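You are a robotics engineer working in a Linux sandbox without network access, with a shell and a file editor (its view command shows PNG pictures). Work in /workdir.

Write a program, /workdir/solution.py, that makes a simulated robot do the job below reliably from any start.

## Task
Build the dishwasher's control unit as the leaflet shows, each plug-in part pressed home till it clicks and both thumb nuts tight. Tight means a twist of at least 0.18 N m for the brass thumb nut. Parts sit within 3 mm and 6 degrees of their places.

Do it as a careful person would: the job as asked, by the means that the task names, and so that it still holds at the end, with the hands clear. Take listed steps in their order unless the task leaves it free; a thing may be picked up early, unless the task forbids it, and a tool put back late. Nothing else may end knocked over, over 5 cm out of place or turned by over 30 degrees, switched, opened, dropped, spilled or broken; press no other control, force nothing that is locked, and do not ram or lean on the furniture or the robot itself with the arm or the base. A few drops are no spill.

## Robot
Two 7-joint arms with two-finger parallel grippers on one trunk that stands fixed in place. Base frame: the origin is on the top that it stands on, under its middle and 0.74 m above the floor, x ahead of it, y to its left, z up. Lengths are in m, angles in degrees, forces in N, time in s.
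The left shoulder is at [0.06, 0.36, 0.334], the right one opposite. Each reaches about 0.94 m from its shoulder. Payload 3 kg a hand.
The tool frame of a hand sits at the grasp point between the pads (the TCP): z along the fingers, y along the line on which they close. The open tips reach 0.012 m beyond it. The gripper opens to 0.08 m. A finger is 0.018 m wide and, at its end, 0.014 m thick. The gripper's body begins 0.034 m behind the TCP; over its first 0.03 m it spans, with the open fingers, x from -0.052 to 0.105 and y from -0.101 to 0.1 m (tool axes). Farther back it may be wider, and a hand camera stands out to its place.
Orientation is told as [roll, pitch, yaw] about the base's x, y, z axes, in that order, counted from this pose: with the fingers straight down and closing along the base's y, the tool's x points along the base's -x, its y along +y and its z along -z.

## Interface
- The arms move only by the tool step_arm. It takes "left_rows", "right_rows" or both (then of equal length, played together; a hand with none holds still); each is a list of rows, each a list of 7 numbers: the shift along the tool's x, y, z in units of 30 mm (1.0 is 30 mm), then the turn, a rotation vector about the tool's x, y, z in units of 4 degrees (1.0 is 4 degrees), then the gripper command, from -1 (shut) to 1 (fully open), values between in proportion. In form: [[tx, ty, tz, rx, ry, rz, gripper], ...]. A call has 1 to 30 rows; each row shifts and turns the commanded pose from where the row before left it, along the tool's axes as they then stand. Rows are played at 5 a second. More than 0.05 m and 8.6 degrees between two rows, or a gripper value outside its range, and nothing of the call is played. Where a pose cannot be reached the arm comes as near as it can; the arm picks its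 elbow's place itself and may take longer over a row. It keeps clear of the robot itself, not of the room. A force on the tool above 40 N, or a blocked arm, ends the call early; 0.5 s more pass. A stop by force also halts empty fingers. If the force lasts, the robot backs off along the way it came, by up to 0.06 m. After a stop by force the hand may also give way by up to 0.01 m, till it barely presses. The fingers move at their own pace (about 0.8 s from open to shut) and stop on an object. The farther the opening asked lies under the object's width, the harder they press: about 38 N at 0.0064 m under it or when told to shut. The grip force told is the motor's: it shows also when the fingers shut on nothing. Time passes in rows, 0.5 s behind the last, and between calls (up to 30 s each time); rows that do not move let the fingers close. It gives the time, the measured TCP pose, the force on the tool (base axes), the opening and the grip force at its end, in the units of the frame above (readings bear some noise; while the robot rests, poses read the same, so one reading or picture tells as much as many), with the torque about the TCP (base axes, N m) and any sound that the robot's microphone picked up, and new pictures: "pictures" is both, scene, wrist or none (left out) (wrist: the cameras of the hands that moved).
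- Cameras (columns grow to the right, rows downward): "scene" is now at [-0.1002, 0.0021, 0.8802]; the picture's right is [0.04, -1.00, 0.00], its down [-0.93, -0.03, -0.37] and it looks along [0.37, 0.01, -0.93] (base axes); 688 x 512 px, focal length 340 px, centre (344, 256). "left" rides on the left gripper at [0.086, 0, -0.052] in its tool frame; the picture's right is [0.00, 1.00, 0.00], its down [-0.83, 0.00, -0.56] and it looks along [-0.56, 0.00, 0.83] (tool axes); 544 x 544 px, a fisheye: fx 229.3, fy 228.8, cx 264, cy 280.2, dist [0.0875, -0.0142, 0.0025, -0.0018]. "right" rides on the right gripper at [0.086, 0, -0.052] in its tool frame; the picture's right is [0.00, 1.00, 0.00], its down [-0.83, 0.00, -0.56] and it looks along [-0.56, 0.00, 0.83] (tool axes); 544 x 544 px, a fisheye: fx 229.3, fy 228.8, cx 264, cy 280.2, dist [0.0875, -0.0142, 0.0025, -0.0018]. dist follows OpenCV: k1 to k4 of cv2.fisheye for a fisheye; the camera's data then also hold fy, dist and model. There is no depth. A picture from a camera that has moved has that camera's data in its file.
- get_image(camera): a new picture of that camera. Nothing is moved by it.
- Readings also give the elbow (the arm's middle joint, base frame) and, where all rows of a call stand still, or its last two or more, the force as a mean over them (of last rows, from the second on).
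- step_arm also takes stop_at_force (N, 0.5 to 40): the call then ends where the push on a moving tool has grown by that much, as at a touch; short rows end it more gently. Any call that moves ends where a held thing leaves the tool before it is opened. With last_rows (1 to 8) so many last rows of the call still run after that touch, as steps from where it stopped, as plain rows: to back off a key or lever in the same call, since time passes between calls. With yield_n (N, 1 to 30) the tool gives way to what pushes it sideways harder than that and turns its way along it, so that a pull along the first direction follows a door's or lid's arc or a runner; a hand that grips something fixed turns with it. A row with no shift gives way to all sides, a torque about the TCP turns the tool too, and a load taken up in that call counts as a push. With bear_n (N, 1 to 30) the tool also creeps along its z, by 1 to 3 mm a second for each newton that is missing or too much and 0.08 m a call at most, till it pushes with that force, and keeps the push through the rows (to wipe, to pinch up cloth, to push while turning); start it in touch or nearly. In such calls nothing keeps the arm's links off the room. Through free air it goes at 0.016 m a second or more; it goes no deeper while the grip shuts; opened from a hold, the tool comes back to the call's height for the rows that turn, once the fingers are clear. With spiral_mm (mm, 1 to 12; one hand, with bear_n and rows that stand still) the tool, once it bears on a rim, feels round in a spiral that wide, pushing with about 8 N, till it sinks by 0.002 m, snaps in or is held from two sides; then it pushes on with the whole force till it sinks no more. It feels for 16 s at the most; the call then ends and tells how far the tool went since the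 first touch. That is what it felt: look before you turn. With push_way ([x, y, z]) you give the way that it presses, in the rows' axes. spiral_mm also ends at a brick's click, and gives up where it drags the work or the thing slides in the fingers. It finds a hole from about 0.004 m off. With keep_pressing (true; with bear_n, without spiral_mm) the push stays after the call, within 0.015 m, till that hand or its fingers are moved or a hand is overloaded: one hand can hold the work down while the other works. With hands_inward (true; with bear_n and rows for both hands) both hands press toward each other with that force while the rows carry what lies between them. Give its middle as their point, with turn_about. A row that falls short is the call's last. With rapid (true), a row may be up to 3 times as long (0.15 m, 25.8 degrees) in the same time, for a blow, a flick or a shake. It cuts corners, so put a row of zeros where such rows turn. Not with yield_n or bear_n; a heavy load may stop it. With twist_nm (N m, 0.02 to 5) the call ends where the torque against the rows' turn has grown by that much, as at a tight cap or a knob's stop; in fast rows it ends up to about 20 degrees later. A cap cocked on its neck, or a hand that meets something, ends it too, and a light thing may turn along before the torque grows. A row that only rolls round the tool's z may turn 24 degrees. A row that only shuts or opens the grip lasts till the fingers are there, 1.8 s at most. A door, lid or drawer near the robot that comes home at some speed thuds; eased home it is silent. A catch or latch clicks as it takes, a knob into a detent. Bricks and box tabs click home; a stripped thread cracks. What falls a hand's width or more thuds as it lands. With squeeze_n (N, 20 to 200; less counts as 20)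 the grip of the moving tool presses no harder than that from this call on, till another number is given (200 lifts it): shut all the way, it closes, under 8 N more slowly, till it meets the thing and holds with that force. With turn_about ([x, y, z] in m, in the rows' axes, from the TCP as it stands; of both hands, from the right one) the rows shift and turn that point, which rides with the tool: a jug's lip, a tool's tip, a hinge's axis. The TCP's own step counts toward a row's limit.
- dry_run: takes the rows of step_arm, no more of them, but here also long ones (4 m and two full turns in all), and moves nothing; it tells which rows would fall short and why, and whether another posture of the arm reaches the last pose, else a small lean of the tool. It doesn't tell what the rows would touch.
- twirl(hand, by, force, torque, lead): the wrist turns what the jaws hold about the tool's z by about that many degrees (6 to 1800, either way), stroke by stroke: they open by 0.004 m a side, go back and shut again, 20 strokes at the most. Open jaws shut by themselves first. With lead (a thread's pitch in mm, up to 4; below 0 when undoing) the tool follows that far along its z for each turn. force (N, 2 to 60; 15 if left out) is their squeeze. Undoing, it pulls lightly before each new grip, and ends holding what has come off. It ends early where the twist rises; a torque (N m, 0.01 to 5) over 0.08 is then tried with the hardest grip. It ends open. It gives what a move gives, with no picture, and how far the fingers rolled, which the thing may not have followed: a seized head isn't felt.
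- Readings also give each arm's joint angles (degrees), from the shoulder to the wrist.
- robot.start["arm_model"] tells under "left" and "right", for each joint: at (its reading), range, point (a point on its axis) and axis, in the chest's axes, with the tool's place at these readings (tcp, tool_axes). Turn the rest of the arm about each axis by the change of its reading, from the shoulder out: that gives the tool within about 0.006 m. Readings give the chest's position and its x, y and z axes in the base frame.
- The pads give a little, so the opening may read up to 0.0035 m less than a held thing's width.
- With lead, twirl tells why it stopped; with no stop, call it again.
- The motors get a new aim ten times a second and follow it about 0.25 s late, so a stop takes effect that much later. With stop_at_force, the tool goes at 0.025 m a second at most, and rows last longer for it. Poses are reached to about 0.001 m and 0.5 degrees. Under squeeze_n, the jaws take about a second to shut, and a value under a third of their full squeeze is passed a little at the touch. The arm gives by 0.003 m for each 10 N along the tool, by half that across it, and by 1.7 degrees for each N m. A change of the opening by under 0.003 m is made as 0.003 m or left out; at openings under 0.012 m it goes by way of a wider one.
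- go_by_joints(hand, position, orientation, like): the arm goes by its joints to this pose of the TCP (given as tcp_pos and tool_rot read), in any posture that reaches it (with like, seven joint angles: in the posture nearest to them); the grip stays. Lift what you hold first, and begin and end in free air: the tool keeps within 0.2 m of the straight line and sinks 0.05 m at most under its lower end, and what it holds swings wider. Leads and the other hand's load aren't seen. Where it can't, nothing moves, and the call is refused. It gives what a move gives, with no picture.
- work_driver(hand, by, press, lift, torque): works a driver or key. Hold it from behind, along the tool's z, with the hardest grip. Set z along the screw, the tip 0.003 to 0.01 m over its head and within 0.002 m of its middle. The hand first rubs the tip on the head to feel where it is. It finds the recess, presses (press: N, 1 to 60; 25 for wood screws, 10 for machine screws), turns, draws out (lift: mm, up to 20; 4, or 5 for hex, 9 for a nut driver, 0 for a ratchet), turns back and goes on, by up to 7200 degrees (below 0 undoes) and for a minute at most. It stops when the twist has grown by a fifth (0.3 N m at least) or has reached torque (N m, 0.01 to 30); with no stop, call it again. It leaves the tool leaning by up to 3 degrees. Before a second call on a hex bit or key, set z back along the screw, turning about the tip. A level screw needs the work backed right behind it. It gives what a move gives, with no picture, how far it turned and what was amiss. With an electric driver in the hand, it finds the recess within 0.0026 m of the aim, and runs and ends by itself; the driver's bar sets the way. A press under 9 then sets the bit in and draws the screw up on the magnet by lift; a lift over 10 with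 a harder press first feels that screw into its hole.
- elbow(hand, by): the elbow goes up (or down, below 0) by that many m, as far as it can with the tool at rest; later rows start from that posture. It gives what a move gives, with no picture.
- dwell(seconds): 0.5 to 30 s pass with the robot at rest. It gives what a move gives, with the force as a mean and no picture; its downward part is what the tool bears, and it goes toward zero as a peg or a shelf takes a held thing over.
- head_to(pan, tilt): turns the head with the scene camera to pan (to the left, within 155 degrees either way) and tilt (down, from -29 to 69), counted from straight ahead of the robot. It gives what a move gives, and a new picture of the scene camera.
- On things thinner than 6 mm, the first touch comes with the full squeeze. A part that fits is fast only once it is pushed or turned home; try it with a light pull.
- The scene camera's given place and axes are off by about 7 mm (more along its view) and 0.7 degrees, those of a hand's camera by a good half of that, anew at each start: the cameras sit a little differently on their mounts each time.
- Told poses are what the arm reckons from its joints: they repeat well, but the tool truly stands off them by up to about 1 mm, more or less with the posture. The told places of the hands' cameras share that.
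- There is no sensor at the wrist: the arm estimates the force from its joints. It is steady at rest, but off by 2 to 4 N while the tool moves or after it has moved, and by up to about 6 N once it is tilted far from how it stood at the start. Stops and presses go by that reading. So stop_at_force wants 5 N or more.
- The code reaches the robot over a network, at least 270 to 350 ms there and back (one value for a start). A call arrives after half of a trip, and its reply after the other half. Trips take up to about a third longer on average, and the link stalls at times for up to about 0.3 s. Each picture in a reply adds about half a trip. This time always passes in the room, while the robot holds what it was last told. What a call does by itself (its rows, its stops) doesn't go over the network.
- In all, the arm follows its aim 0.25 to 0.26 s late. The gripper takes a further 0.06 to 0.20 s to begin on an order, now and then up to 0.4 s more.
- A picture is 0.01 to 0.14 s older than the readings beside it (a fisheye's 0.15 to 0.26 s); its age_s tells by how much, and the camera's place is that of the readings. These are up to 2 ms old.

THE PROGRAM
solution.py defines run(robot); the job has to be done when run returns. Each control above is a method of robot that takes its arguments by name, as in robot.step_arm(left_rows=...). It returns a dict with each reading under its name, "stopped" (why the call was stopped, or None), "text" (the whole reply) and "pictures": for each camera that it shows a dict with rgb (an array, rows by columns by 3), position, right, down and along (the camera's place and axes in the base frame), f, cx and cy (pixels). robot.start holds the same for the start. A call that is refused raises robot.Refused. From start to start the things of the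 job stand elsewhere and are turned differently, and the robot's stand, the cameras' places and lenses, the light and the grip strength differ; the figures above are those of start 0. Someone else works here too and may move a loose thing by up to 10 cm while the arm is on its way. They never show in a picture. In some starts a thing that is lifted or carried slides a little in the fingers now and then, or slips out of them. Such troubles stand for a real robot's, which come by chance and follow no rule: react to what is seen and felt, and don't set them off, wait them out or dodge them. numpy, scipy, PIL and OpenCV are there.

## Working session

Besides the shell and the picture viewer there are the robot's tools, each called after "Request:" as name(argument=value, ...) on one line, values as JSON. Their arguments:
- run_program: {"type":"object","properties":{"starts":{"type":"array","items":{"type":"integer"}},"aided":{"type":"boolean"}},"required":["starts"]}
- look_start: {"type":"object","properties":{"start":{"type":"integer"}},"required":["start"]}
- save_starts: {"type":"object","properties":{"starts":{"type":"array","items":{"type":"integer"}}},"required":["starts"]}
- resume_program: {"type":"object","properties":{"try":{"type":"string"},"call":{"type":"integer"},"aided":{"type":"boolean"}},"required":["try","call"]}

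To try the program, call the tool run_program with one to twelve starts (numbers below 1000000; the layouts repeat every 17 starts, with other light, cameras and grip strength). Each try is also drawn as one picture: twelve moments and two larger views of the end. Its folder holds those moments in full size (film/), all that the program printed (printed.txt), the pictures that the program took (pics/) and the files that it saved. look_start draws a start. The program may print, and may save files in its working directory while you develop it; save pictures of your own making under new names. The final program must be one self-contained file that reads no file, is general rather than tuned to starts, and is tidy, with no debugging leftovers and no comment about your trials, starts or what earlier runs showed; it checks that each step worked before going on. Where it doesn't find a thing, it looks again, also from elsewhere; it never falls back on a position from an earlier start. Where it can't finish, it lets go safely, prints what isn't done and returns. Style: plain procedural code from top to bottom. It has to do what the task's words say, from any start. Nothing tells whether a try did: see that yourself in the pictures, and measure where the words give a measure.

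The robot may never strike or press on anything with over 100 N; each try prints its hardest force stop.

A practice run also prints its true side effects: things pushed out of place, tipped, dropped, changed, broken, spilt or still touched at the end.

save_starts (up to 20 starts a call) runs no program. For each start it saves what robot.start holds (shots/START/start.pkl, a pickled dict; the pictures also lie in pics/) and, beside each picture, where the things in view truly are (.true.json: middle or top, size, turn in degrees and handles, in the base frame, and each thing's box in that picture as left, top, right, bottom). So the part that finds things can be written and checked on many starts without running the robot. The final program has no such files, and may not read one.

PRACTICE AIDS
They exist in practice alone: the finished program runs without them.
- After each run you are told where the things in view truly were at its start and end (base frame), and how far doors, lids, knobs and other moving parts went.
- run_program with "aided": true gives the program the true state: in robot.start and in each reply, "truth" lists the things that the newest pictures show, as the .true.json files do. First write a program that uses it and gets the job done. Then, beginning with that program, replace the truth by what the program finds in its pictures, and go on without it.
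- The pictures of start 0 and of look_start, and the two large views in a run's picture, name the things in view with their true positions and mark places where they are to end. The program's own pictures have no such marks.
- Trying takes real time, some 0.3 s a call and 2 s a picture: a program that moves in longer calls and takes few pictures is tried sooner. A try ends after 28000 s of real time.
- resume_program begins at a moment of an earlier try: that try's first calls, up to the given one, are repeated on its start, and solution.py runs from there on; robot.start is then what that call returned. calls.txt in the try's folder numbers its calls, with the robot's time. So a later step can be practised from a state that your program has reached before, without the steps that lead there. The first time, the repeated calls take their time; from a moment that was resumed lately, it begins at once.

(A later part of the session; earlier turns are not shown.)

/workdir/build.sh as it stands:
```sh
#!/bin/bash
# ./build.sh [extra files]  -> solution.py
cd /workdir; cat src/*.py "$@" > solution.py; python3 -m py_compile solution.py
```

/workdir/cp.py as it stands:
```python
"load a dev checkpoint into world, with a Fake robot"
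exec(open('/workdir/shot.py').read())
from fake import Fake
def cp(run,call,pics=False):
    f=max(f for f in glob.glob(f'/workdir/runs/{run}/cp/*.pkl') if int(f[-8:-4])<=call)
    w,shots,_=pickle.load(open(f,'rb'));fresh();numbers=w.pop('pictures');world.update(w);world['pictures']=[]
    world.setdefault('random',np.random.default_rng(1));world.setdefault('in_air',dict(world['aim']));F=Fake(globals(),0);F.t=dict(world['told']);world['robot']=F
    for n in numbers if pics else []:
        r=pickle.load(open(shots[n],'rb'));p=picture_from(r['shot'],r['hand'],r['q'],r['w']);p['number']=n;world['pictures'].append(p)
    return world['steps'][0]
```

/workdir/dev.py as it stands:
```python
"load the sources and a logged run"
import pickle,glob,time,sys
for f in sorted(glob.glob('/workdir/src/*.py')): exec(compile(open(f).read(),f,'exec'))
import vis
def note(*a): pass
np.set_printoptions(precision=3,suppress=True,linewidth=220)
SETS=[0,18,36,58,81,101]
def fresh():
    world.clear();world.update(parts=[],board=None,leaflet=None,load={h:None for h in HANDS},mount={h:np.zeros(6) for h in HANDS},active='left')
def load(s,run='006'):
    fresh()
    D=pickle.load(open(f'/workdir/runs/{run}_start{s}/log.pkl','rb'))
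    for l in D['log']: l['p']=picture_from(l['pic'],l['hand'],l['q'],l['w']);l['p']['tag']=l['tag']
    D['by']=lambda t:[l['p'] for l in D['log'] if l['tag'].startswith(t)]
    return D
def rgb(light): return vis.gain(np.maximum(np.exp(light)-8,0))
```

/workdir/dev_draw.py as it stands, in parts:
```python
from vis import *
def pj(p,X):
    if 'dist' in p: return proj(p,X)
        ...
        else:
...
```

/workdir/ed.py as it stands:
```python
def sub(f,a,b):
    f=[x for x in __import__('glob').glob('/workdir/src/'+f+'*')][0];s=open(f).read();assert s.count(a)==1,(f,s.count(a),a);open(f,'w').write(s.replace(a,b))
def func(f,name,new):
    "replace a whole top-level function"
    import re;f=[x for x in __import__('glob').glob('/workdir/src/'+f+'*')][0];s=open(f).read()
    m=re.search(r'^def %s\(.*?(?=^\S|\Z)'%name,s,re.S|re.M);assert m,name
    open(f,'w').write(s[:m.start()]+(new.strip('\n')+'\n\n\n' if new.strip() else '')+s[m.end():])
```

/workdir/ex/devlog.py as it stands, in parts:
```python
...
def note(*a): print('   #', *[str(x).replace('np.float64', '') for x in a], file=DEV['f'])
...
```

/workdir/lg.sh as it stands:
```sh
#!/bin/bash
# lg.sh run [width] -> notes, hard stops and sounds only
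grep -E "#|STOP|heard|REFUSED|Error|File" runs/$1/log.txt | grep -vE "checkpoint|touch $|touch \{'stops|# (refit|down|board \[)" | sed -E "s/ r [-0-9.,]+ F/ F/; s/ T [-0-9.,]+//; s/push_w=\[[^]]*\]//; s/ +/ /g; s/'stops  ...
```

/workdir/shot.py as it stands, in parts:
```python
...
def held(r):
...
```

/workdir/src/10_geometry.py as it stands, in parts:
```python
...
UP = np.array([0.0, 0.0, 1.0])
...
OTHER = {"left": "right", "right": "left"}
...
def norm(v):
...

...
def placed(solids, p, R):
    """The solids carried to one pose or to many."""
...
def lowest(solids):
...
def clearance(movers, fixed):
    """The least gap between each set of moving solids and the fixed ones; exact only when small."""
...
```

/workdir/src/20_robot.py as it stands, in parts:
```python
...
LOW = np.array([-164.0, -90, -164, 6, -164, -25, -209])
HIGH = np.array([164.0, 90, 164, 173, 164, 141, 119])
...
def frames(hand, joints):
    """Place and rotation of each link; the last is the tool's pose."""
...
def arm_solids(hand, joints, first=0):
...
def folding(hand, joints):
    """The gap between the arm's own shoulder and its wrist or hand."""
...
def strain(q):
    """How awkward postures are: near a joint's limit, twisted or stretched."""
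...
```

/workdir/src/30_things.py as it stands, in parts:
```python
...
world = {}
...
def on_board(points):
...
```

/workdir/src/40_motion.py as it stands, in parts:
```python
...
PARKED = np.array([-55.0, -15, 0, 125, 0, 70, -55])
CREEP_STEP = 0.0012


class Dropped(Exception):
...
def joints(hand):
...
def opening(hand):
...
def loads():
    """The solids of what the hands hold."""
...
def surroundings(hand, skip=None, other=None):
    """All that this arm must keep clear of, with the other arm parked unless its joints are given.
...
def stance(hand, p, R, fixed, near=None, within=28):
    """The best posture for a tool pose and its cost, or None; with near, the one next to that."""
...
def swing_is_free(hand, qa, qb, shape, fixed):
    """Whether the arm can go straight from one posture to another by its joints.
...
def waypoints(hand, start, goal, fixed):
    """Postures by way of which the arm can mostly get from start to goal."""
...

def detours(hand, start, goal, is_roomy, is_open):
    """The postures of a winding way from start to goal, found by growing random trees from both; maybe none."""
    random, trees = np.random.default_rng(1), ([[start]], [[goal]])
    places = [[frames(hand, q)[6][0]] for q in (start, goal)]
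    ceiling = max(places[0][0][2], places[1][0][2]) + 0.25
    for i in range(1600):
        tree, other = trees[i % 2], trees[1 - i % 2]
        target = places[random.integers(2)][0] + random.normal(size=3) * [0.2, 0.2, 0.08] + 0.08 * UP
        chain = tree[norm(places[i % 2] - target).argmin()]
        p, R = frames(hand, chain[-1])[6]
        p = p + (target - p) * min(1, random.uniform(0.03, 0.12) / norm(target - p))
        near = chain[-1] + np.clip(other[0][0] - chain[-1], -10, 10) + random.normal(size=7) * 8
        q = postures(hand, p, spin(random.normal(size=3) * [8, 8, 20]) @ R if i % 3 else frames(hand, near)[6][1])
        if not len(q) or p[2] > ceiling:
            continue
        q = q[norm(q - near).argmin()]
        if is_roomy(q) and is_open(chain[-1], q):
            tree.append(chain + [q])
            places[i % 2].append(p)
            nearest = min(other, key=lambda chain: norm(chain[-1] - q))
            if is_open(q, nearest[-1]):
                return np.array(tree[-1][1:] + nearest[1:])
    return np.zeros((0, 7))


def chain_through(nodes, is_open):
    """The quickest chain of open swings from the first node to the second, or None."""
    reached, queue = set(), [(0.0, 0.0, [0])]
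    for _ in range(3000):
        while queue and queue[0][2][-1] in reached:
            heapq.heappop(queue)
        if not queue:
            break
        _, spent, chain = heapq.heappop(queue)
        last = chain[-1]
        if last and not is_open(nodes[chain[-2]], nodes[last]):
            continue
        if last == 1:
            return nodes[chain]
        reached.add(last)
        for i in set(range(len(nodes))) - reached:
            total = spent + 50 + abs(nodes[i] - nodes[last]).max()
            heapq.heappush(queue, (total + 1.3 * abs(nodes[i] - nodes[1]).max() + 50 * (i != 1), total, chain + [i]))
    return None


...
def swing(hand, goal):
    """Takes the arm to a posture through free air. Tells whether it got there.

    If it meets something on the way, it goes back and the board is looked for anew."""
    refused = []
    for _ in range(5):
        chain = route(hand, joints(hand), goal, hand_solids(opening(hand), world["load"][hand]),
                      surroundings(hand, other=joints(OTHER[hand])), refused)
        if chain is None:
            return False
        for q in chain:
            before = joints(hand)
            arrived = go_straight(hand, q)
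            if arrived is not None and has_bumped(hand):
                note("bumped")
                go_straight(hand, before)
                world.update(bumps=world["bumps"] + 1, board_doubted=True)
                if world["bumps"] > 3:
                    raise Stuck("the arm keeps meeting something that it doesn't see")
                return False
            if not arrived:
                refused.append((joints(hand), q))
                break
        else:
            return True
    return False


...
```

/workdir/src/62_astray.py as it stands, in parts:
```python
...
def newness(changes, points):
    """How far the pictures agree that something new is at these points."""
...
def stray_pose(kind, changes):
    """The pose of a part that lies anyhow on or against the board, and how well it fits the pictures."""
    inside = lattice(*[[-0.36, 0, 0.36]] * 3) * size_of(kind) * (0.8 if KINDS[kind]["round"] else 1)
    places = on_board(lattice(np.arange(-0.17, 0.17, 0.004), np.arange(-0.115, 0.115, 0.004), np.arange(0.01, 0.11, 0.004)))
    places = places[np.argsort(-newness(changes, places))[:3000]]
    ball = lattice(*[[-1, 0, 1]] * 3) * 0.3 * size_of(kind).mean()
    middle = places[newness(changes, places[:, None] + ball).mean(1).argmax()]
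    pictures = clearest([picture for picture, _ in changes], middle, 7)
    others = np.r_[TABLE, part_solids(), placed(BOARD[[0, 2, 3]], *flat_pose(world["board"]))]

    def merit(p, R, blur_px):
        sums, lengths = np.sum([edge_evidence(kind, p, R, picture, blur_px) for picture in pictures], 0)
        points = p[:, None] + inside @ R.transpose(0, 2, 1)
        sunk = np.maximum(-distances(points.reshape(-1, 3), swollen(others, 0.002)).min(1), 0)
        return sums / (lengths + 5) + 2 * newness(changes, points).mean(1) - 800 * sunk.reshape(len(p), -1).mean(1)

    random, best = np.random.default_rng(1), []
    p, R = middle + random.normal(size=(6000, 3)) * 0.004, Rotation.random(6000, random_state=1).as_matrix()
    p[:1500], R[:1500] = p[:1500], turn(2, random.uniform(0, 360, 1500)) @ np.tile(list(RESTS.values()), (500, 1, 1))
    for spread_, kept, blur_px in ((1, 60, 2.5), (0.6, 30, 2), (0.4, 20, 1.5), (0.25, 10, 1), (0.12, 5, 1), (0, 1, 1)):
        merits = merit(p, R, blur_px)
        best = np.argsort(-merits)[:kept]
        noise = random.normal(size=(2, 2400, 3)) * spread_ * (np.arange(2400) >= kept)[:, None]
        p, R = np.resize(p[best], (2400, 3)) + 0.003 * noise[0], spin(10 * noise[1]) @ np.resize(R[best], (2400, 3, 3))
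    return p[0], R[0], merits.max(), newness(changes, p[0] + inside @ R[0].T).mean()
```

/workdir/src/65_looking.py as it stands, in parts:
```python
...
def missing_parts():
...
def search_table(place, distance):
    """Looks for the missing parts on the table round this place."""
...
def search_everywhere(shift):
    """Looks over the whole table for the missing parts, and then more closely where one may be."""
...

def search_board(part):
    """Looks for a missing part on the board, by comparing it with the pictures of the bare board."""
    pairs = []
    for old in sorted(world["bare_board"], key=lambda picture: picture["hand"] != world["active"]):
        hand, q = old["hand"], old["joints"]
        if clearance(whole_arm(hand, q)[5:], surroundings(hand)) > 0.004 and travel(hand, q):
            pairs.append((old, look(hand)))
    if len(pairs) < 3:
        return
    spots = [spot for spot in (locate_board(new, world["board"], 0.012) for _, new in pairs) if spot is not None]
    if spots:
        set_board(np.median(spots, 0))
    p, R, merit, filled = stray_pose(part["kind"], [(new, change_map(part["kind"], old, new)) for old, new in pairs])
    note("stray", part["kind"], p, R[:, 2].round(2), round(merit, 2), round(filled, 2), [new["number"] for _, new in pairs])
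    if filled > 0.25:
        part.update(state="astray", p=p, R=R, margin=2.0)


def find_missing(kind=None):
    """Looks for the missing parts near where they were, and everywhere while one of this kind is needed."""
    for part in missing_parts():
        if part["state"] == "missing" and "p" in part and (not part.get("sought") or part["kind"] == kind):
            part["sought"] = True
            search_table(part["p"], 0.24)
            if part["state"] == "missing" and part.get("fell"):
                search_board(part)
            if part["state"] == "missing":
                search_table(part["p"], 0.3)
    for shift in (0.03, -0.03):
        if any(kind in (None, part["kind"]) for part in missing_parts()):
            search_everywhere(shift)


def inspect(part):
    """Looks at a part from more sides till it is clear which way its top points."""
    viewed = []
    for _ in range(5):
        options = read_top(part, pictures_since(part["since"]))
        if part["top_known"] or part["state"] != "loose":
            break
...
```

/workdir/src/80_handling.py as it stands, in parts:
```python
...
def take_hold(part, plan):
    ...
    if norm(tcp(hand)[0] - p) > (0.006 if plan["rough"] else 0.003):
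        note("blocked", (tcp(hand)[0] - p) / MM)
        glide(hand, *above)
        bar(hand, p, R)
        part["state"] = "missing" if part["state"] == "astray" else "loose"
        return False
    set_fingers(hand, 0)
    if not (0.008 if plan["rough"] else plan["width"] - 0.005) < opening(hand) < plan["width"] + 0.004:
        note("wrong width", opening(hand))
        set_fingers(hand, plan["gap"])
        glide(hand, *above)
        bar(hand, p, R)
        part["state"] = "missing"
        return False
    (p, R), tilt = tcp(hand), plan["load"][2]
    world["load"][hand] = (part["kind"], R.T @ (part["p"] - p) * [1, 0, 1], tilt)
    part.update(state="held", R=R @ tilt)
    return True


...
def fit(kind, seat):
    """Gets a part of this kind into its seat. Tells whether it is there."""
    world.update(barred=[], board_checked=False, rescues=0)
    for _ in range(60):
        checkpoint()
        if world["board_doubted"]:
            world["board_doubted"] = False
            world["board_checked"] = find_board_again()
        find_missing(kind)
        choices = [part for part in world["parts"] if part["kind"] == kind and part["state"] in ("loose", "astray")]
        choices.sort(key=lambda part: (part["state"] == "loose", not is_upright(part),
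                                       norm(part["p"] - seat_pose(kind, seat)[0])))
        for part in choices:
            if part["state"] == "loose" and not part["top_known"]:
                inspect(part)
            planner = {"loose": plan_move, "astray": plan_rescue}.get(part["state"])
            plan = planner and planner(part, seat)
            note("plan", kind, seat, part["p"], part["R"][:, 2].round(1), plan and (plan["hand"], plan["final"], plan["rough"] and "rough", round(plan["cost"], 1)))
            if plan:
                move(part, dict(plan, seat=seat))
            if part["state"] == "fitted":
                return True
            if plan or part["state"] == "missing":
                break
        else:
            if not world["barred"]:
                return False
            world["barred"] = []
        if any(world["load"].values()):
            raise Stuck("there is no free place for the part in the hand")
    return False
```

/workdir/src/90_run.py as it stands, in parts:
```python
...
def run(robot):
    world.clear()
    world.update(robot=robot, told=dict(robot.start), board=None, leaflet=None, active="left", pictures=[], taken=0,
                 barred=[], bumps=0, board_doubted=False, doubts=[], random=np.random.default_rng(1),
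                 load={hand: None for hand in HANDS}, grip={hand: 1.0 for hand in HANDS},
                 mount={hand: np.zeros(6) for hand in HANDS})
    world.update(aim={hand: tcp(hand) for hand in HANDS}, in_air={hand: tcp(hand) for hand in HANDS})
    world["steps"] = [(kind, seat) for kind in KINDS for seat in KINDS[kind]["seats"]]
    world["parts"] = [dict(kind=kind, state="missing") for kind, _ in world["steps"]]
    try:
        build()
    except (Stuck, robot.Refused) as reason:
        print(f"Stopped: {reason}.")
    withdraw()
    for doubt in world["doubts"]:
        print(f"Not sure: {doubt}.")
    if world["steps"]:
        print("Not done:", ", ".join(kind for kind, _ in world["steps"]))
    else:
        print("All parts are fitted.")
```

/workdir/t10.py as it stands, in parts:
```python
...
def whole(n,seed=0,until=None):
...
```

```bash
cd /workdir && cat > t31.py <<'E'
"heights at which parts are carried: the highest point of each loaded swing"
exec(open('/workdir/shot.py').read())
import json,sys
for run in sys.argv[1:]:
    top=[];cur=[];
    for l in open(f'/workdir/runs/{run}/swings.txt'):
        c,h,ok,q0,like,q1,qo,w=json.loads(l)
        if not ok: continue
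        top.append((c,h,frames(h,np.linspace(q0,like,12))[6][0][:,2].max(),w))
    L=open(f'/workdir/runs/{run}/log.txt').read().split('\n');held=set();shut={'l':False,'r':False}
    import re
    for l in L:
        m=re.match(r'(\d+) \d+s (step_|go_by) (\w) (\(\d+, (\S+)\))?',l)
        if not m: continue
        if m[2]=='step_': shut[m[3]]=m[5]=='-1.0'
        elif shut[m[3]]: held.add(int(m[1]))
    groups=[]
    for c,h,z,w in top:
        if c in held:
            if groups and c-groups[-1][-1][0]<=2: groups[-1].append((c,z))
            else: groups.append([(c,z)])
    print(run,' '.join('%d%s'%(max(z for _,z in g)*100,'' if len(g)==1 else '/%d'%len(g)) for g in groups))
E
python3 t31.py 019_start{22,25,27,28,57,67} 017_start{21,52,53}
```

```text
019_start22 30/2 8 20/2 20/2 29/2 23/2 8 27/2 15/2 23/2 21/2 24/2 43/4 10 31/3 43/3 23/2 11/3 14/2 9 8 13 21 21/2 16/3 14/2 7 22/2 15/2 25/2 27/2 30/2 16/3 25/2 11 21/2 13/2 8 12 12
019_start25 35/2 15/2 23/3 22/2 11 26/2 10 30/2 25/2 29/2 30
019_start27 10 8 43/2 11 38/2 10 8 42/2 25/2 18/2 43/2 15/2 17/3 23/2 28/2 15/2 8 25/2 27/2 43/2 29/2 43/2 22/2 20/2 10 8 29/2 10 20/2 16/2 15 13/2 37/2 17/2 13/2
019_start28 25/2 43/2 12 13/2 43/2 10 11 21/2 18/2 24/2 22/2 20/2 24/2 25/2 15/2 10 8 22/2 14 22/2 22/2 21/2 22/2 24/2 22/2 23/2 15 31 23/2 15 17/2 12 8 28/2
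019_start57 9 27/2 23/2 11 22/2 36/2 15/2 8 22/2 10 8 22/2 10 47/2 10 22/2 10 13 13 13 13 13 12 13 13 12/3 9 22/2 9 22/2 10 33/6 10 16/2 20/2 23/4 33/2 12 12
019_start67 8 10 13/2 11 28/3 22/2 13 8 56/2 14/2 25/2 10/2 13 25 30 52 75/4 29/3 22/2 15/2 22/2 24/2 40/2 15/2 8 22/2 9 21/2 20/2 8 10 25/3 7 22/2 15/2 21/4 25/2 41/4 15 30/2 17/2 12
017_start21 10 17/2 20/2 12 52/3 43/2 10 8 23/2 19/2 59/3 24/2 21/2 43/2 11 22/2 9 43/3 14/2 21/2 26/2 8 22/2 10/2 26/2 11 20/2 13/2 17/2 17/2
017_start52 29/2 8 32/2 22/2 8 21/2 25/2 23/2 22/2 8 50/2 18/2 43/2 25/2 13/2 10 21/2 27/2 31/4 9 17/2 16/3 9 24/2 27/2 7 20/2 33/2 16 15 13/2 17/2 18/2
017_start53 13/2 9 23/2 11 60/2 26/2 15/2 29/2 8/2 24/2 10 22/2 10 19/3 26/2 28/2 44/2 10 22/2 10 26/2 43/2 10 8 43/2 10 16 15 32/2 32/2 32/2 8 21/2 12
```

```bash
cd /workdir
cat > e2.py <<'E'
from ed import *
sub('40', '''def detours(''', '''def low_waypoints(hand, start, goal, fixed):
    """Postures between start and goal in which the tool stays low."""
    between = np.linspace(start, goal, 7)
    p, R = frames(hand, between)[6]
    stops = []
    for q, arc, line, attitude in zip(between, p, np.linspace(p[0], p[-1], 7), R):
        for place in [line] + [np.r_[arc[:2], line[2]]] * int(norm((arc - line)[:2]) > 0.03):
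            found = [stance(hand, place + lift * UP, attitude, fixed, q, 70) for lift in (0.015, 0.04, 0.07)]
            stops += [stop[0] for stop in found if stop]
    return np.reshape(stops, (-1, 7))


def detours(''')
func('40', 'chain_through', '''
def efforts(hand, nodes, low):
    """The cost of the swing between any two postures: its time, and if it is to stay low, its height as well."""
    ends = np.broadcast_arrays(nodes[:, None], nodes)
    heights = frames(hand, np.linspace(*ends, 5))[6][0][..., 2] if low else np.zeros(1)
    return (50 + abs(ends[0] - ends[1]).max(-1)) * (1 + np.maximum(heights - 0.1, 0).mean(0) / 0.02)


def chain_through(nodes, costs, is_open):
    """The cheapest chain of open swings from the first node to the second, or None."""
    ahead = costs[:, 1] * (np.arange(len(nodes)) != 1)
    for _ in range(3):
        ahead = np.minimum(ahead, (costs + ahead).min(1))
    reached, queue = set(), [(0.0, 0.0, [0])]
    for _ in range(3000):
        while queue and queue[0][2][-1] in reached:
            heapq.heappop(queue)
        if not queue:
            break
        _, spent, chain = heapq.heappop(queue)
        last = chain[-1]
        if last and not is_open(nodes[chain[-2]], nodes[last]):
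            continue
        if last == 1:
            return nodes[chain]
        reached.add(last)
        for i in set(range(len(nodes))) - reached:
            heapq.heappush(queue, (spent + costs[last, i] + 1.3 * ahead[i], spent + costs[last, i], chain + [i]))
    return None
''')
func('40', 'route', '''
def route(hand, start, goal, shape, fixed, refused=(), low=False):
    """The postures after the start on a free way to the goal, or None."""
    def is_open(qa, qb):
        tried = any(abs(np.r_[qa - a, qb - b]).max() < 4 or abs(np.r_[qa - b, qb - a]).max() < 4 for a, b in refused)
        return not tried and swing_is_free(hand, qa, qb, shape, fixed)

    def room(q):
        movers = np.concatenate([arm_solids(hand, q, 2), placed(shape, *frames(hand, q)[6])], -2)
        return np.minimum(np.minimum(clearance(movers, fixed), lowest(movers) - 0.04), folding(hand, q) - 0.018)

    def chain_by(*stops):
        nodes = np.concatenate([ends, *stops])
        return chain_through(nodes, efforts(hand, nodes, low), is_open)

    if not low and is_open(start, goal):
        return [goal]
    ends = np.array([start, goal])
    stops = np.clip(waypoints(hand, start, goal, fixed), LOW + 5, HIGH - 5)
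    if low:
        stops = np.r_[stops, low_waypoints(hand, start, goal, fixed)]
    stops = stops[room(stops) > 0.012]
    if frames(hand, goal)[6][0][2] < frames(hand, start)[6][0][2]:
        ends = ends[::-1]
    chain = chain_by(stops)
    if chain is None:
        least, most = np.clip(room(ends).min() - 0.001, 0.004, 0.012), max(5, strain(ends).max() + 1)
        winding = detours(hand, start, goal, lambda q: strain(q) < most and room(q) > least, is_open)
        chain = chain_by(winding, stops) if len(winding) else None
    return None if chain is None else list(chain if (chain[0] == start).all() else chain[::-1])[1:]
''')
sub('40', '''                      surroundings(hand, other=joints(OTHER[hand])), refused)''', '''                      surroundings(hand, other=joints(OTHER[hand])), refused, bool(world["load"][hand]))''')
sub('40', '''    """Takes the arm to a posture through free air. Tells whether it got there.
''', '''    """Takes the arm to a posture through free air, low if it carries a part. Tells whether it got there.
''')
E
python3 e2.py; cat > t32.py <<'E'
"carry heights in offline plans"
__name__='x'
exec(open('/workdir/t10.py').read())
H=[];_route=route;TT=[0]
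def route(hand,start,goal,shape,fixed,refused=(),low=False):
    t=time.time();c=_route(hand,start,goal,shape,fixed,refused,low)
    if low and c is not None:
        TT[0]+=time.time()-t
        qs=[start]+c;z=max(frames(hand,np.linspace(a,b,10))[6][0][:,2].max() for a,b in zip(qs,qs[1:]));H.append((z,len(c),abs(goal-start)))
    return c
for a in sys.argv[1:]:
    H.clear();TT[0]=0;whole(*map(int,a.split(':')))
    print('   ',' '.join('%d%s'%(z*100,'' if n==1 else '/%d'%n) for z,n,_ in H),'mean %.1f route cpu %.0f'%(np.mean([h[0] for h in H])*100,TT[0]))
    print('   ',[(int(z*100),d.round().astype(int).tolist()) for z,n,d in H if z>.2])
E
export OMP_NUM_THREADS=1; (timeout 500 python3 t32.py 8 10 > /tmp/a.txt 2>&1 &) ; timeout 500 python3 t32.py 5 11; cat /tmp/a.txt
```

```text
5:0 75 s 35 moves red:rM1.5 rT8.4 rF0.6 | whi:lR3.7 lT3.3 lF2.7
    9 8 16/3 15/2 12/2 13/3 12/2 12/2 10/2 9/2 12/2 10 12/2 13/3 11/3 11/2 12/2 9 8 15/4 10/2 8 12/2 13/3 9/3 12/2 10 16/3 16/4 11 16/2 12/2 8 12 12 mean 12.1 route cpu 4
    []
11:0 75 s 32 moves 
    10/2 12/3 12 8 12/3 10 8 12/4 14/2 9/2 12/2 11/2 12/2 10/2 10 9/3 12/2 14 9/3 12/2 11/2 12/2 13/2 12/2 13/3 15 12/2 15 12/2 12 8 12 mean 11.9 route cpu 2
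    []
8:0 65 s 31 moves buz:rM9.2 lF3.8 | blu:rT9.4 lF2.4 | whi:lM1.1 rT8.0 rF2.6
    10/2 13/2 23/3 12/2 11 12/2 10 12/2 13/3 43/2 14/2 9/2 12/2 13/2 10/2 8 12/2 9 12/2 12/3 10/2 15/3 10/2 24/2 12/2 10 15/2 15 12/2 12/2 12 mean 13.9 route cpu 3
    [(23, [23, 13, 33, 35, 58, 11, 16]), (43, [8, 15, 13, 39, 30, 53, 126]), (24, [0, 26, 11, 50, 8, 22, 30])]
10:0 53 s 31 moves 
    9 8 43/3 11 12/2 10 9/2 12/3 14/4 12/3 10 9/4 12/2 10/2 13/2 8 43/4 9 12/2 9 12/3 10 12/2 10 15/2 11 15 12/2 18/2 12/2 12 mean 13.8 route cpu 3
    [(43, [1, 3, 4, 6, 40, 9, 144]), (43, [1, 0, 1, 3, 35, 4, 150])]
```

```bash
cd /workdir && python3 - <<'E'
from ed import *
sub('40','for lift in (0.015, 0.04, 0.07)]','for lift in LIFTS]')
sub('40','CREEP_STEP = 0.0012\n','CREEP_STEP = 0.0012\nLIFTS = (0.015, 0.04, 0.07, 0.11, 0.17)\n')
E
export OMP_NUM_THREADS=1; (timeout 560 python3 t32.py 8 10 16 > /tmp/a.txt 2>&1 &) ; timeout 560 python3 t32.py 2 4 1 6; cat /tmp/a.txt
```

```text
2:0 66 s 32 moves 
    9/2 10 12/2 11 8 12/2 11/2 43/3 10/4 9 9/2 12/4 10 12/2 10/2 10/2 12/2 10 10/3 11 7 12/2 10 13/3 12/2 10 16 15 12/2 8 12/2 12 mean 12.3 route cpu 3
    [(43, [17, 10, 35, 18, 66, 11, 12])]
4:0 51 s 30 moves whi:lR3.2 rT4.0 lF2.8
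    10 10 12/3 12 9/3 12/2 11/2 8 12/2 13/2 15/4 10/2 12/2 13/4 11 12/2 9 18/3 10/2 15/2 10/2 8 12/2 13/2 15/2 11 16/2 12/2 12/2 12/2 mean 12.3 route cpu 3
    []
1:0 79 s 34 moves sma:rM4.3 lM1.2 rT3.7 rF4.3
    10 8 12/3 12/2 8 12/4 11/2 9/2 12/2 14/2 9/3 8 12/2 13/2 8 19/2 9 20/2 16/2 12/4 9 8 12/2 9 12/2 13/2 7 12/2 13/2 16 15 12/2 12/2 15/2 mean 12.3 route cpu 4
    [(20, [31, 5, 42, 27, 34, 5, 10])]
6:0 53 s 30 moves yel:rT10.0 rF0.7 | spa:rM7.8 rF0.9
    10 10/2 10/4 11 9/2 12/2 11/2 8 12/2 10 15/2 10 12/2 10 10/2 10 19/3 9 12/2 9 12/2 10 12/2 10 12/2 16/2 23/4 13/2 12/2 12 mean 12.1 route cpu 3
    [(23, [79, 46, 100, 6, 67, 12, 86])]
8:0 56 s 31 moves buz:rM9.2 lF3.8 | blu:rT9.4 lF2.4 | whi:lM1.1 rT8.0 rF2.6
    10/2 13/2 23/3 12/2 11 12/2 10 12/2 13/3 43/2 14/2 9/2 12/2 13/2 10/2 8 12/2 9 12/2 12/3 10/2 15/3 10/2 24/2 12/2 10 15/2 15 12/2 12/2 12 mean 13.9 route cpu 3
    [(23, [23, 13, 33, 35, 58, 11, 16]), (43, [8, 15, 13, 39, 30, 53, 126]), (24, [0, 26, 11, 50, 8, 22, 30])]
10:0 48 s 31 moves 
    9 8 43/3 11 12/2 10 9/2 12/3 14/4 12/3 10 9/4 12/2 10/2 13/2 8 43/4 9 12/2 9 12/3 10 12/2 10 15/2 11 15 12/2 18/2 12/2 12 mean 13.8 route cpu 4
    [(43, [1, 3, 4, 6, 40, 9, 144]), (43, [1, 0, 1, 3, 35, 4, 150])]
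16:0 123 s 38 moves sma:r!b r!a lM7.5 rT2.3 lF3.7 | hea:rR8.5 lF3.5 | whi:lM9.6 rT3.6 lF2.5 | spa:l!b lM5.1 lF1.1
    8 10 12/2 11 9/2 12/2 12 9/2 12/3 15/2 13/5 12/2 13/2 12/2 11/2 15/4 10 12/2 12/3 10 12/2 13/3 7 12/2 10 9/2 12/2 10/2 24/5 15/3 33/3 15 15/2 12/2 12 mean 13.2 route cpu 11
    [(24, [30, 5, 13, 13, 43, 39, 38]), (33, [64, 3, 7, 3, 1, 1, 4])]
```

```bash
cd /workdir && cat > t33.py <<'E'
__name__='x'
exec(open('/workdir/t10.py').read())
_route=route;seen=[]
def route(hand,start,goal,shape,fixed,refused=(),low=False):
    c=_route(hand,start,goal,shape,fixed,refused,low)
    if low and c is not None:
        qs=[start]+c;z=max(frames(hand,np.linspace(a,b,10))[6][0][:,2].max() for a,b in zip(qs,qs[1:]))
        if z>.3:
            print(hand,[q.round().astype(int).tolist() for q in qs]);print([frames(hand,q)[6][0].round(3).tolist() for q in qs])
            q=np.linspace(start,goal,9);p,R=frames(hand,q)[6];mv=np.concatenate([arm_solids(hand,q,2),placed(shape,p,R)],1)
            print('z',p[:,2].round(3),'low',lowest(mv).round(3),'fold',folding(hand,q).round(3),'clear',clearance(mv,fixed[1:]).round(3))
            lw=low_waypoints(hand,start,goal,fixed);mv=np.concatenate([arm_solids(hand,lw,2),placed(shape,*frames(hand,lw)[6])],1)
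            print(len(lw),'fold',(folding(hand,lw)*1000).round().astype(int),'clear',(clearance(mv,fixed)*1000).round().astype(int))
            seen.append(1)
            if len(seen)>=int(sys.argv[2]): sys.exit()
    return c
whole(int(sys.argv[1]))
E
export OMP_NUM_THREADS=1; (python3 t33.py 10 1 > /tmp/a.txt &) ; python3 t33.py 8 1; python3 t33.py 2 1; cat /tmp/a.txt
```

```text
right [[85, 62, -19, 69, -47, 57, -64], [45, -10, 0, 115, 0, 75, -1], [93, 47, -32, 108, -17, 4, 62]]
[[0.415, 0.326, 0.085], [0.418, -0.002, 0.433], [0.381, 0.27, 0.082]]
z [0.085 0.073 0.065 0.06  0.058 0.06  0.065 0.072 0.082] low [0.064 0.048 0.033 0.02  0.02  0.026 0.039 0.05  0.064] fold [0.231 0.229 0.226 0.223 0.219 0.214 0.209 0.203 0.197] clear [0.02  0.016 0.013 0.011 0.013 0.017 0.025 0.03  0.031]
18 fold [231 216 215 210 209 208 208 209 203 202 201 201 201 196 195 193 193 194] clear [10  4  7 16 10  8 15 25 31 26 25 31 38 36 42 41 46 40]
right [[64, 28, 19, 130, -88, 3, 72], [25, 30, 61, 136, -78, 19, 56], [45, -10, 0, 115, 0, 75, 66], [81, 38, -17, 112, -22, 14, 60]]
[[0.025, 0.182, 0.083], [0.025, 0.182, 0.153], [0.418, -0.002, 0.433], [0.34, 0.25, 0.083]]
z [0.083 0.077 0.073 0.069 0.067 0.067 0.07  0.075 0.083] low [0.064 0.058 0.053 0.049 0.047 0.047 0.05  0.055 0.064] fold [0.161 0.165 0.169 0.173 0.177 0.181 0.185 0.188 0.191] clear [ 0.022  0.022  0.007 -0.016 -0.031 -0.006  0.013  0.023  0.03 ]
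35 fold [156 153 148 137 140 157 154 151 149 151 161 158 156 153 157 165 164 162 160 162 173 171 169 169 170 181 181 180 179 181 191 190 189 189 191] clear [ 26  30  28  24  28  30  34  28  20  11  16  16  16  12 -10 -11  -6   3  -5 -26  14  16   3 -27 -45  21  19  21   1 -19  37  34  37  40  29]
left [[85, 47, -21, 97, -68, 40, -52], [45, -10, 0, 115, 0, 75, 20], [82, 47, -22, 92, -36, 35, 68], [84, 50, -25, 91, -28, 31, 92]]
[[0.417, -0.25, 0.086], [0.418, 0.002, 0.433], [0.43, -0.271, 0.1], [0.433, -0.275, 0.085]]
z [0.086 0.084 0.082 0.081 0.081 0.081 0.082 0.083 0.085] low [0.064 0.06  0.04  0.031 0.033 0.038 0.052 0.059 0.064] fold [0.21  0.211 0.212 0.213 0.214 0.214 0.215 0.216 0.216] clear [0.027 0.026 0.026 0.022 0.026 0.034 0.033 0.039 0.045]
25 fold [210 212 213 212 211 214 213 212 212 212 215 214 213 213 214 216 215 214 214 215 216 215 215 215 216] clear [18 15 17  6 15 21 13  7  8 28 28 21 18 21 37 37 31 29 34 32 39 42 41 36 33]
```

```bash
cd /workdir && python3 - <<'E'
from ed import *
func('40','low_waypoints','''
def low_waypoints(hand, start, goal, fixed):
    """Postures between start and goal in which the tool stays low: on the straight line, or drawn in from it."""
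    between = np.linspace(start, goal, 7)
    p, R = frames(hand, between)[6]
    line = np.linspace(p[0], p[-1], 7)
    inward = np.array([0.28, 0, 0]) - line * [1, 1, 0]
    found = [stance(hand, line[i] + share * inward[i] + lift * UP, R[i], fixed, between[i], 70)
             for i in range(7) for share in (0, 0.35)[:2 - i % 2] for lift in LIFTS]
    return np.reshape([stop[0] for stop in found if stop], (-1, 7))
''')
E
export OMP_NUM_THREADS=1; (timeout 560 python3 t32.py 8 10 16 > /tmp/a.txt 2>&1 &) ; timeout 560 python3 t32.py 2 4 1 6; cat /tmp/a.txt
```

```text
2:0 70 s 32 moves 
    9/2 10 12/2 11 8 12/2 10/2 9/3 10/4 9 9/2 12/4 10 12/2 10/2 10/2 12/2 10 10/3 11 7 12/2 10 9/2 12/2 10 16 15 12/2 8 12/2 12 mean 11.1 route cpu 4
    []
4:0 55 s 30 moves whi:lR3.2 rT4.0 lF2.8
    10 10 11/3 12 9/3 12/2 11/2 8 12/2 10/2 10/4 10/2 12/2 13/2 11 12/2 9 18/3 10/2 12/3 10/2 8 12/2 13/2 15/2 11 15/2 12/2 12/2 12/2 mean 11.9 route cpu 4
    []
1:0 80 s 34 moves sma:rM4.3 lM1.2 rT3.7 rF4.3
    10 8 12/3 12/2 8 12/2 11/2 9/2 12/2 14/2 9/3 8 12/2 13/2 8 15/4 9 10/2 13/3 12/4 9 8 12/2 9 12/2 13/2 7 12/2 13/2 16 15 12/2 12/2 15/2 mean 11.7 route cpu 5
    []
6:0 64 s 30 moves yel:rT10.0 rF0.7 | spa:rM7.8 rF0.9
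    10 10/2 10/4 11 9/2 12/2 11/2 8 12/2 10 15/2 10 12/2 10 10/2 10 13/3 9 12/2 9 12/2 10 12/2 10 12/2 16/2 23/4 13/2 12/2 12 mean 11.9 route cpu 4
    [(23, [79, 46, 100, 6, 67, 12, 86])]
8:0 61 s 31 moves buz:rM9.2 lF3.8 | blu:rT9.4 lF2.4 | whi:lM1.1 rT8.0 rF2.6
    10/2 13/2 10/2 12/2 11 12/2 10 12/2 13/3 43/3 14/2 9/2 12/2 13/2 10/2 8 12/2 9 9/2 12/3 10/2 15/3 10/2 9/2 12/2 10 15/2 15 12/2 12/2 12 mean 12.9 route cpu 5
    [(43, [8, 15, 13, 39, 30, 53, 126])]
10:0 50 s 31 moves 
    9 8 15/4 11 12/2 10 9/2 12/3 13/4 12/2 10 9/4 12/2 10/2 13/2 8 26/6 9 12/2 9 15/2 10 12/2 10 15/2 11 15 12/2 18/2 12/2 12 mean 12.5 route cpu 5
    [(26, [1, 0, 1, 3, 35, 4, 150])]
16:0 129 s 38 moves sma:r!b r!a lM7.5 rT2.3 lF3.7 | hea:rR8.5 lF3.5 | whi:lM9.6 rT3.6 lF2.5 | spa:l!b lM5.1 lF1.1
    8 10 12/2 11 9/2 12/2 12 9/2 9/4 15/2 13/5 12/2 13/2 15/2 11/2 12/4 10 12/2 12/3 10 12/2 10/3 7 12/2 10 9/2 12/2 10/2 26/5 15/2 33/3 15 15/2 12/2 12 mean 13.1 route cpu 14
    [(26, [30, 5, 13, 13, 43, 39, 38]), (33, [64, 3, 7, 3, 1, 1, 4])]
```

```bash
cd /workdir && cat > e3.py <<'E'
from ed import *
sub('40','''    if low:
        stops = np.r_[stops, low_waypoints(hand, start, goal, fixed)]
    stops = stops[room(stops) > 0.012]
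''','''    stops = stops[room(stops) > 0.012]
    if low:
        lower_stops = np.r_[ends, low_waypoints(hand, start, goal, fixed)]
        stops = np.r_[stops, lower_stops[2:][room(lower_stops)[2:] > 0.017]]
''')
sub('62','''    places = places[np.argsort(-newness(changes, places))[:3000]]
''','''    empty = np.reshape(world["empty"], (-1, 3))
    places = places[(norm(places[:, None] - empty) < 0.018).sum(1) < 2]
    places = places[np.argsort(-newness(changes, places))[:3000]]
''')
sub('62','''    """The pose of a part that lies anyhow on or against the board, and how well it fits the pictures."""''',
'''    """The pose of a part that lies anyhow on or against the board, and how well it fits the pictures.

    Places at which the fingers have twice shut on nothing are left out."""''')
sub('65','''def search_board(part):
    """Looks for a missing part on the board, by comparing it with the pictures of the bare board."""''','''def search_board(part, least_merit):
    """Looks for a missing part on the board, by comparing it with the pictures of the bare board."""''')
sub('65','if filled > 0.25:','if filled > 0.25 and merit > least_merit:')
func('65','find_missing','''
def find_missing(kind=None):
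    """Looks for the missing parts near where they were, and everywhere while one of this kind is needed."""
    def needed():
        return [part for part in missing_parts() if kind in (None, part["kind"])]

    for part in missing_parts():
        if part["state"] == "missing" and "p" in part and (not part.get("sought") or part["kind"] == kind):
            part["sought"] = True
            search_table(part["p"], 0.24)
            if part["state"] == "missing" and part.get("fell") and norm(part["p"] - on_board([0, 0, 0])) < 0.25:
                search_board(part, 2.5)
            if part["state"] == "missing":
                search_table(part["p"], 0.3)
    for least_merit in (2.5, 1.5):
        if needed():
            search_everywhere(world["random"].uniform(-0.05, 0.05))
        for part in needed():
            if part.get("fell"):
                search_board(part, least_merit)
''')
sub('80','''        note("wrong width", opening(hand))
''','''        note("wrong width", opening(hand))
        if opening(hand) < 0.004:
            world["empty"].append(part["p"])
''')
sub('80','''    world.update(barred=[], board_checked=False, rescues=0)
''','''    world.update(barred=[], empty=[], board_checked=False, rescues=0)
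    idle = 0
''')
sub('80','''            if not world["barred"]:
                return False
            world["barred"] = []
''','''            idle += not world["barred"]
            world["barred"] = []
            if idle == 3:
                return False
''')
sub('90','barred=[], bumps=0,','barred=[], empty=[], bumps=0,')
E
python3 e3.py; echo '{"resume":"019_start25/cp/0271.pkl","count":2}' > cfg.json; ./build.sh ex/devlog.py; sed -n '/^def fit(/,$p' src/80_handling.py
```

```text
def fit(kind, seat):
    """Gets a part of this kind into its seat. Tells whether it is there."""
    world.update(barred=[], empty=[], board_checked=False, rescues=0)
    idle = 0
    for _ in range(60):
        checkpoint()
        if world["board_doubted"]:
            world["board_doubted"] = False
            world["board_checked"] = find_board_again()
        find_missing(kind)
        choices = [part for part in world["parts"] if part["kind"] == kind and part["state"] in ("loose", "astray")]
        choices.sort(key=lambda part: (part["state"] == "loose", not is_upright(part),
                                       norm(part["p"] - seat_pose(kind, seat)[0])))
        for part in choices:
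            if part["state"] == "loose" and not part["top_known"]:
                inspect(part)
            planner = {"loose": plan_move, "astray": plan_rescue}.get(part["state"])
            plan = planner and planner(part, seat)
            note("plan", kind, seat, part["p"], part["R"][:, 2].round(1), plan and (plan["hand"], plan["final"], plan["rough"] and "rough", round(plan["cost"], 1)))
            if plan:
                move(part, dict(plan, seat=seat))
            if part["state"] == "fitted":
                return True
            if plan or part["state"] == "missing":
                break
        else:
            idle += not world["barred"]
            world["barred"] = []
            if idle == 3:
                return False
        if any(world["load"].values()):
            raise Stuck("there is no free place for the part in the hand")
    return False
```

Request:
resume_program(try="019_start25", call=271)

```text
start 25: the program ran to its end; ended at 12964 s after 5918 calls; force stops 0; side effects: cu relay1 on the floor; picture: runs/020_start25/film.png
truly, at the start (base frame, m): control board chassis middle [0.308, -0.044, 0.042], turned -88.0 degrees; spacer post middle [0.125, 0.097, 0.026], turned -134.0 degrees; spacer post middle [0.473, 0.219, 0.026], turned 120.0 degrees; splash guard middle [0.465, -0.02, 0.012], turned -89.0 degrees; small relay middle [0.42, 0.325, 0.01], turned 79.0 degrees; small relay middle [0.264, 0.363, 0.01], turned 48.0 degrees; small relay middle [0.242, 0.251, 0.01], turned 168.0 degrees; heater relay middle [0.222, 0.138, 0.016], turned 68.0 degrees; red fuse plug middle [0.19, -0.247, 0.007], turned 90.0 degrees; yellow fuse plug middle [0.435, -0.341, 0.007], turned -20.0 degrees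; white jumper middle [0.374, -0.29, 0.008], turned 25.0 degrees; blue jumper middle [0.172, -0.119, 0.008], turned 157.0 degrees; program module middle [0.325, 0.214, 0.008], turned -53.0 degrees; capacitor can middle [0.081, -0.218, 0.014], turned 78.0 degrees; round buzzer middle [0.166, -0.33, 0.01], turned 161.0 degrees; brass thumb nut middle [0.316, -0.275, 0.007], turned 57.0 degrees
truly, at the end (base frame, m): control board chassis middle [0.308, -0.044, 0.042], turned -89.0 degrees; spacer post middle [0.125, 0.097, 0.026], turned -134.0 degrees; spacer post middle [0.473, 0.219, 0.026], turned 120.0 degrees; splash guard middle [0.465, -0.02, 0.012], turned -89.0 degrees; small relay middle [0.307, -0.016, 0.026], turned -89.0 degrees; small relay middle [0.306, 0.032, 0.026], turned 92.0 degrees; red fuse plug middle [0.19, -0.247, 0.007], turned 90.0 degrees; yellow fuse plug middle [0.435, -0.341, 0.007], turned -20.0 degrees; white jumper middle [0.374, -0.29, 0.008], turned 25.0 degrees; blue jumper middle [0.172, -0.119, 0.008], turned 157.0 degrees; program module middle [0.36, -0.131, 0.028], turned -89.0 degrees; capacitor can middle [0.36, -0.025, 0.035], turned -33.0 degrees; round buzzer middle [0.361, -0.079, 0.022], turned 128.0 degrees; brass thumb nut middle [0.316, -0.275, 0.007], turned 57.0 degrees; brass thumb nut middle [0.395, -0.229, 0.007], turned -159.0 degrees
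Stopped: the small relay can't be found or fitted.
Not done: small relay, heater relay, yellow fuse, red fuse, blue jumper, white jumper, spacer, spacer, guard, thumb nut, thumb nut
t 12963.8 cpu 3863
```

```bash
cd /workdir; ./lg.sh 020_start25 150 | head -50; grep -c . runs/020_start25/log.txt
```

```text
349 go_by_joints right REFUSED it found no way there; nothing moved -81,-27,-34,145,-23,66,-21 -> -111,-38,-65,165,-45,62,12
351 go_by_joints right REFUSED it found no way there; nothing moved -86,-29,-28,140,-20,73,-23 -> -111,-38,-65,165,-45,62,12
352 go_by_joints right REFUSED it found no way there; nothing moved -86,-29,-28,140,-20,73,-23 -> -98,-33,-46,152,-33,67,-6
354 go_by_joints right REFUSED it found no way there; nothing moved -85,-30,-26,134,-19,81,-24 -> -111,-38,-65,165,-45,62,12
355 go_by_joints right REFUSED it found no way there; nothing moved -85,-30,-26,134,-19,81,-24 -> -98,-34,-46,149,-32,71,-6
356 go_by_joints right REFUSED it found no way there; nothing moved -85,-30,-26,134,-19,81,-24 -> -124,-10,-34,157,-25,59,-16
357 go_by_joints right REFUSED it found no way there; nothing moved -85,-30,-26,134,-19,81,-24 -> -105,-20,-30,145,-22,70,-20
358 go_by_joints right REFUSED it found no way there; nothing moved -85,-30,-26,134,-19,81,-24 -> -105,-35,-30,135,-22,70,-20
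360 go_by_joints right REFUSED it found no way there; nothing moved -84,-30,-25,127,-18,88,-25 -> -124,-10,-34,157,-25,59,-16
361 go_by_joints right REFUSED it found no way there; nothing moved -84,-30,-25,127,-18,88,-25 -> -104,-20,-30,142,-22,74,-20
362 go_by_joints right REFUSED it found no way there; nothing moved -84,-30,-25,127,-18,88,-25 -> -107,-19,-49,162,-44,60,-20
363 go_by_joints right REFUSED it found no way there; nothing moved -84,-30,-25,127,-18,88,-25 -> -96,-25,-37,144,-31,74,-22
365 go_by_joints right REFUSED it found no way there; nothing moved -78,-31,-28,119,-20,96,-24 -> -107,-19,-49,162,-44,60,-20
366 go_by_joints right REFUSED it found no way there; nothing moved -78,-31,-28,119,-20,96,-24 -> -92,-25,-39,140,-32,78,-22
368 go_by_joints right REFUSED it found no way there; nothing moved -77,-29,-28,110,-19,103,-25 -> -107,-19,-49,162,-44,60,-20
369 go_by_joints right REFUSED it found no way there; nothing moved -77,-29,-28,110,-19,103,-25 -> -131,-6,-32,153,-14,61,-8
370 go_by_joints right REFUSED it found no way there; nothing moved -77,-29,-28,110,-19,103,-25 -> -104,-17,-30,131,-16,82,-16
371 go_by_joints right REFUSED it found no way there; nothing moved -77,-29,-28,110,-19,103,-25 -> -104,-32,-30,121,-16,82,-16
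373 go_by_joints right REFUSED it found no way there; nothing moved -73,-26,-29,99,-19,110,-26 -> -131,-6,-32,153,-14,61,-8
374 go_by_joints right REFUSED it found no way there; nothing moved -73,-26,-29,99,-19,110,-26 -> -102,-16,-31,126,-16,85,-17
375 go_by_joints right REFUSED it found no way there; nothing moved -73,-26,-29,99,-19,110,-26 -> -110,-59,-63,164,-50,82,18
377 go_by_joints right REFUSED it found no way there; nothing moved -75,-34,-32,139,-25,79,18 -> -110,-59,-63,164,-50,82,18
379 go_by_joints right REFUSED it found no way there; nothing moved -80,-33,-26,133,-21,85,14 -> -110,-59,-63,164,-50,82,18
381 go_by_joints right REFUSED it found no way there; nothing moved -86,-32,-20,126,-18,91,11 -> -110,-59,-63,164,-50,82,18
383 go_by_joints right REFUSED it found no way there; nothing moved -85,-30,-19,118,-17,97,10 -> -110,-59,-63,164,-50,82,18
385 go_by_joints right REFUSED it found no way there; nothing moved -82,-20,-20,87,-16,117,5 -> -115,-51,-56,166,-50,76,-6
386 go_by_joints right REFUSED it found no way there; nothing moved -82,-20,-20,87,-16,117,5 -> -99,-36,-38,126,-33,97,-1
388 go_by_joints right REFUSED it found no way there; nothing moved -82,-13,-21,71,-15,126,1 -> -115,-51,-56,166,-50,76,-6
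389 go_by_joints right REFUSED it found no way there; nothing moved -82,-13,-21,71,-15,126,1 -> -97,-17,-20,88,-12,112,4
390 go_by_joints right REFUSED it found no way there; nothing moved -82,-13,-21,71,-15,126,1 -> -89,-12,-20,71,-14,117,20
392 go_by_joints right REFUSED it found no way there; nothing moved -50,-12,-66,134,-45,113,-4 -> -44,65,-98,168,60,63,-104
394 go_by_joints right REFUSED it found no way there; nothing moved -60,7,-53,118,-33,114,-15 -> -44,65,-98,168,60,63,-104
396 go_by_joints right REFUSED it found no way there; nothing moved -53,34,-75,143,12,88,-58 -> -44,65,-98,168,60,63,-104
398 go_by_joints right REFUSED it found no way there; nothing moved -43,30,-87,143,7,94,-56 -> -44,65,-98,168,60,63,-104
400 go_by_joints right REFUSED it found no way there; nothing moved -59,27,-74,124,3,106,-53 -> -44,65,-98,168,60,63,-104
 # stray small relay [ 0.404 -0.037 0.014] [ 0.64 -0. -0.77] 1.93 0.53 [85, 86, 87, 88, 89, 90, 91, 92]
 # stray small relay [ 0.403 -0.036 0.013] [ 0.17 -0.04 -0.98] 1.94 0.54 [116, 117, 118, 119, 120, 121, 122, 123, 124, 125]
 # plan small relay (-28, 0) [ 0.403 -0.036 0.013] [ 0.2 -0. -1. ] ('left', False, 'rough', (1.8))
 # wrong width 0.0
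 # stray small relay [ 0.404 -0.037 0.012] [-0.93 -0.01 -0.36] 2.02 0.53 [130, 131, 132, 133, 134, 135, 136, 137, 138, 139]
 # stray small relay [ 0.402 -0.038 0.017] [0.94 0.03 0.35] 1.73 0.43 [167, 168, 169, 170, 171]
 # stray small relay [ 0.403 -0.037 0.013] [ 0.16 0.04 -0.99] 1.96 0.54 [191, 192, 193, 194, 195, 196, 197, 198, 199, 200]
 # plan small relay (-28, 0) [ 0.403 -0.037 0.013] [ 0.2 0. -1. ] ('right', False, 'rough', (1.8))
 # wrong width 0.0
 # stray small relay [ 0.402 -0.038 0.015] [ 0.09 -0.98 -0.17] 1.93 0.52 [205, 206, 207, 208, 209, 210, 211, 212, 213, 214]
815 go_by_joints right REFUSED it found no way there; nothing moved 22,8,23,132,12,68,23 -> 45,2,6,153,-10,29,-40
816 go_by_joints right REFUSED it found no way there; nothing moved 22,8,23,132,12,68,23 -> 33,5,15,142,1,48,-8
818 go_by_joints right REFUSED it found no way there; nothing moved 16,-1,17,123,6,71,23 -> 45,2,6,153,-10,29,-40
820 go_by_joints right REFUSED it found no way there; nothing moved 21,0,22,138,-2,50,-8 -> 45,2,6,153,-10,29,-40
821 go_by_joints right REFUSED it found no way there; nothing moved 21,0,22,138,-2,50,-8 -> 33,1,14,146,-6,39,-24
6084
```

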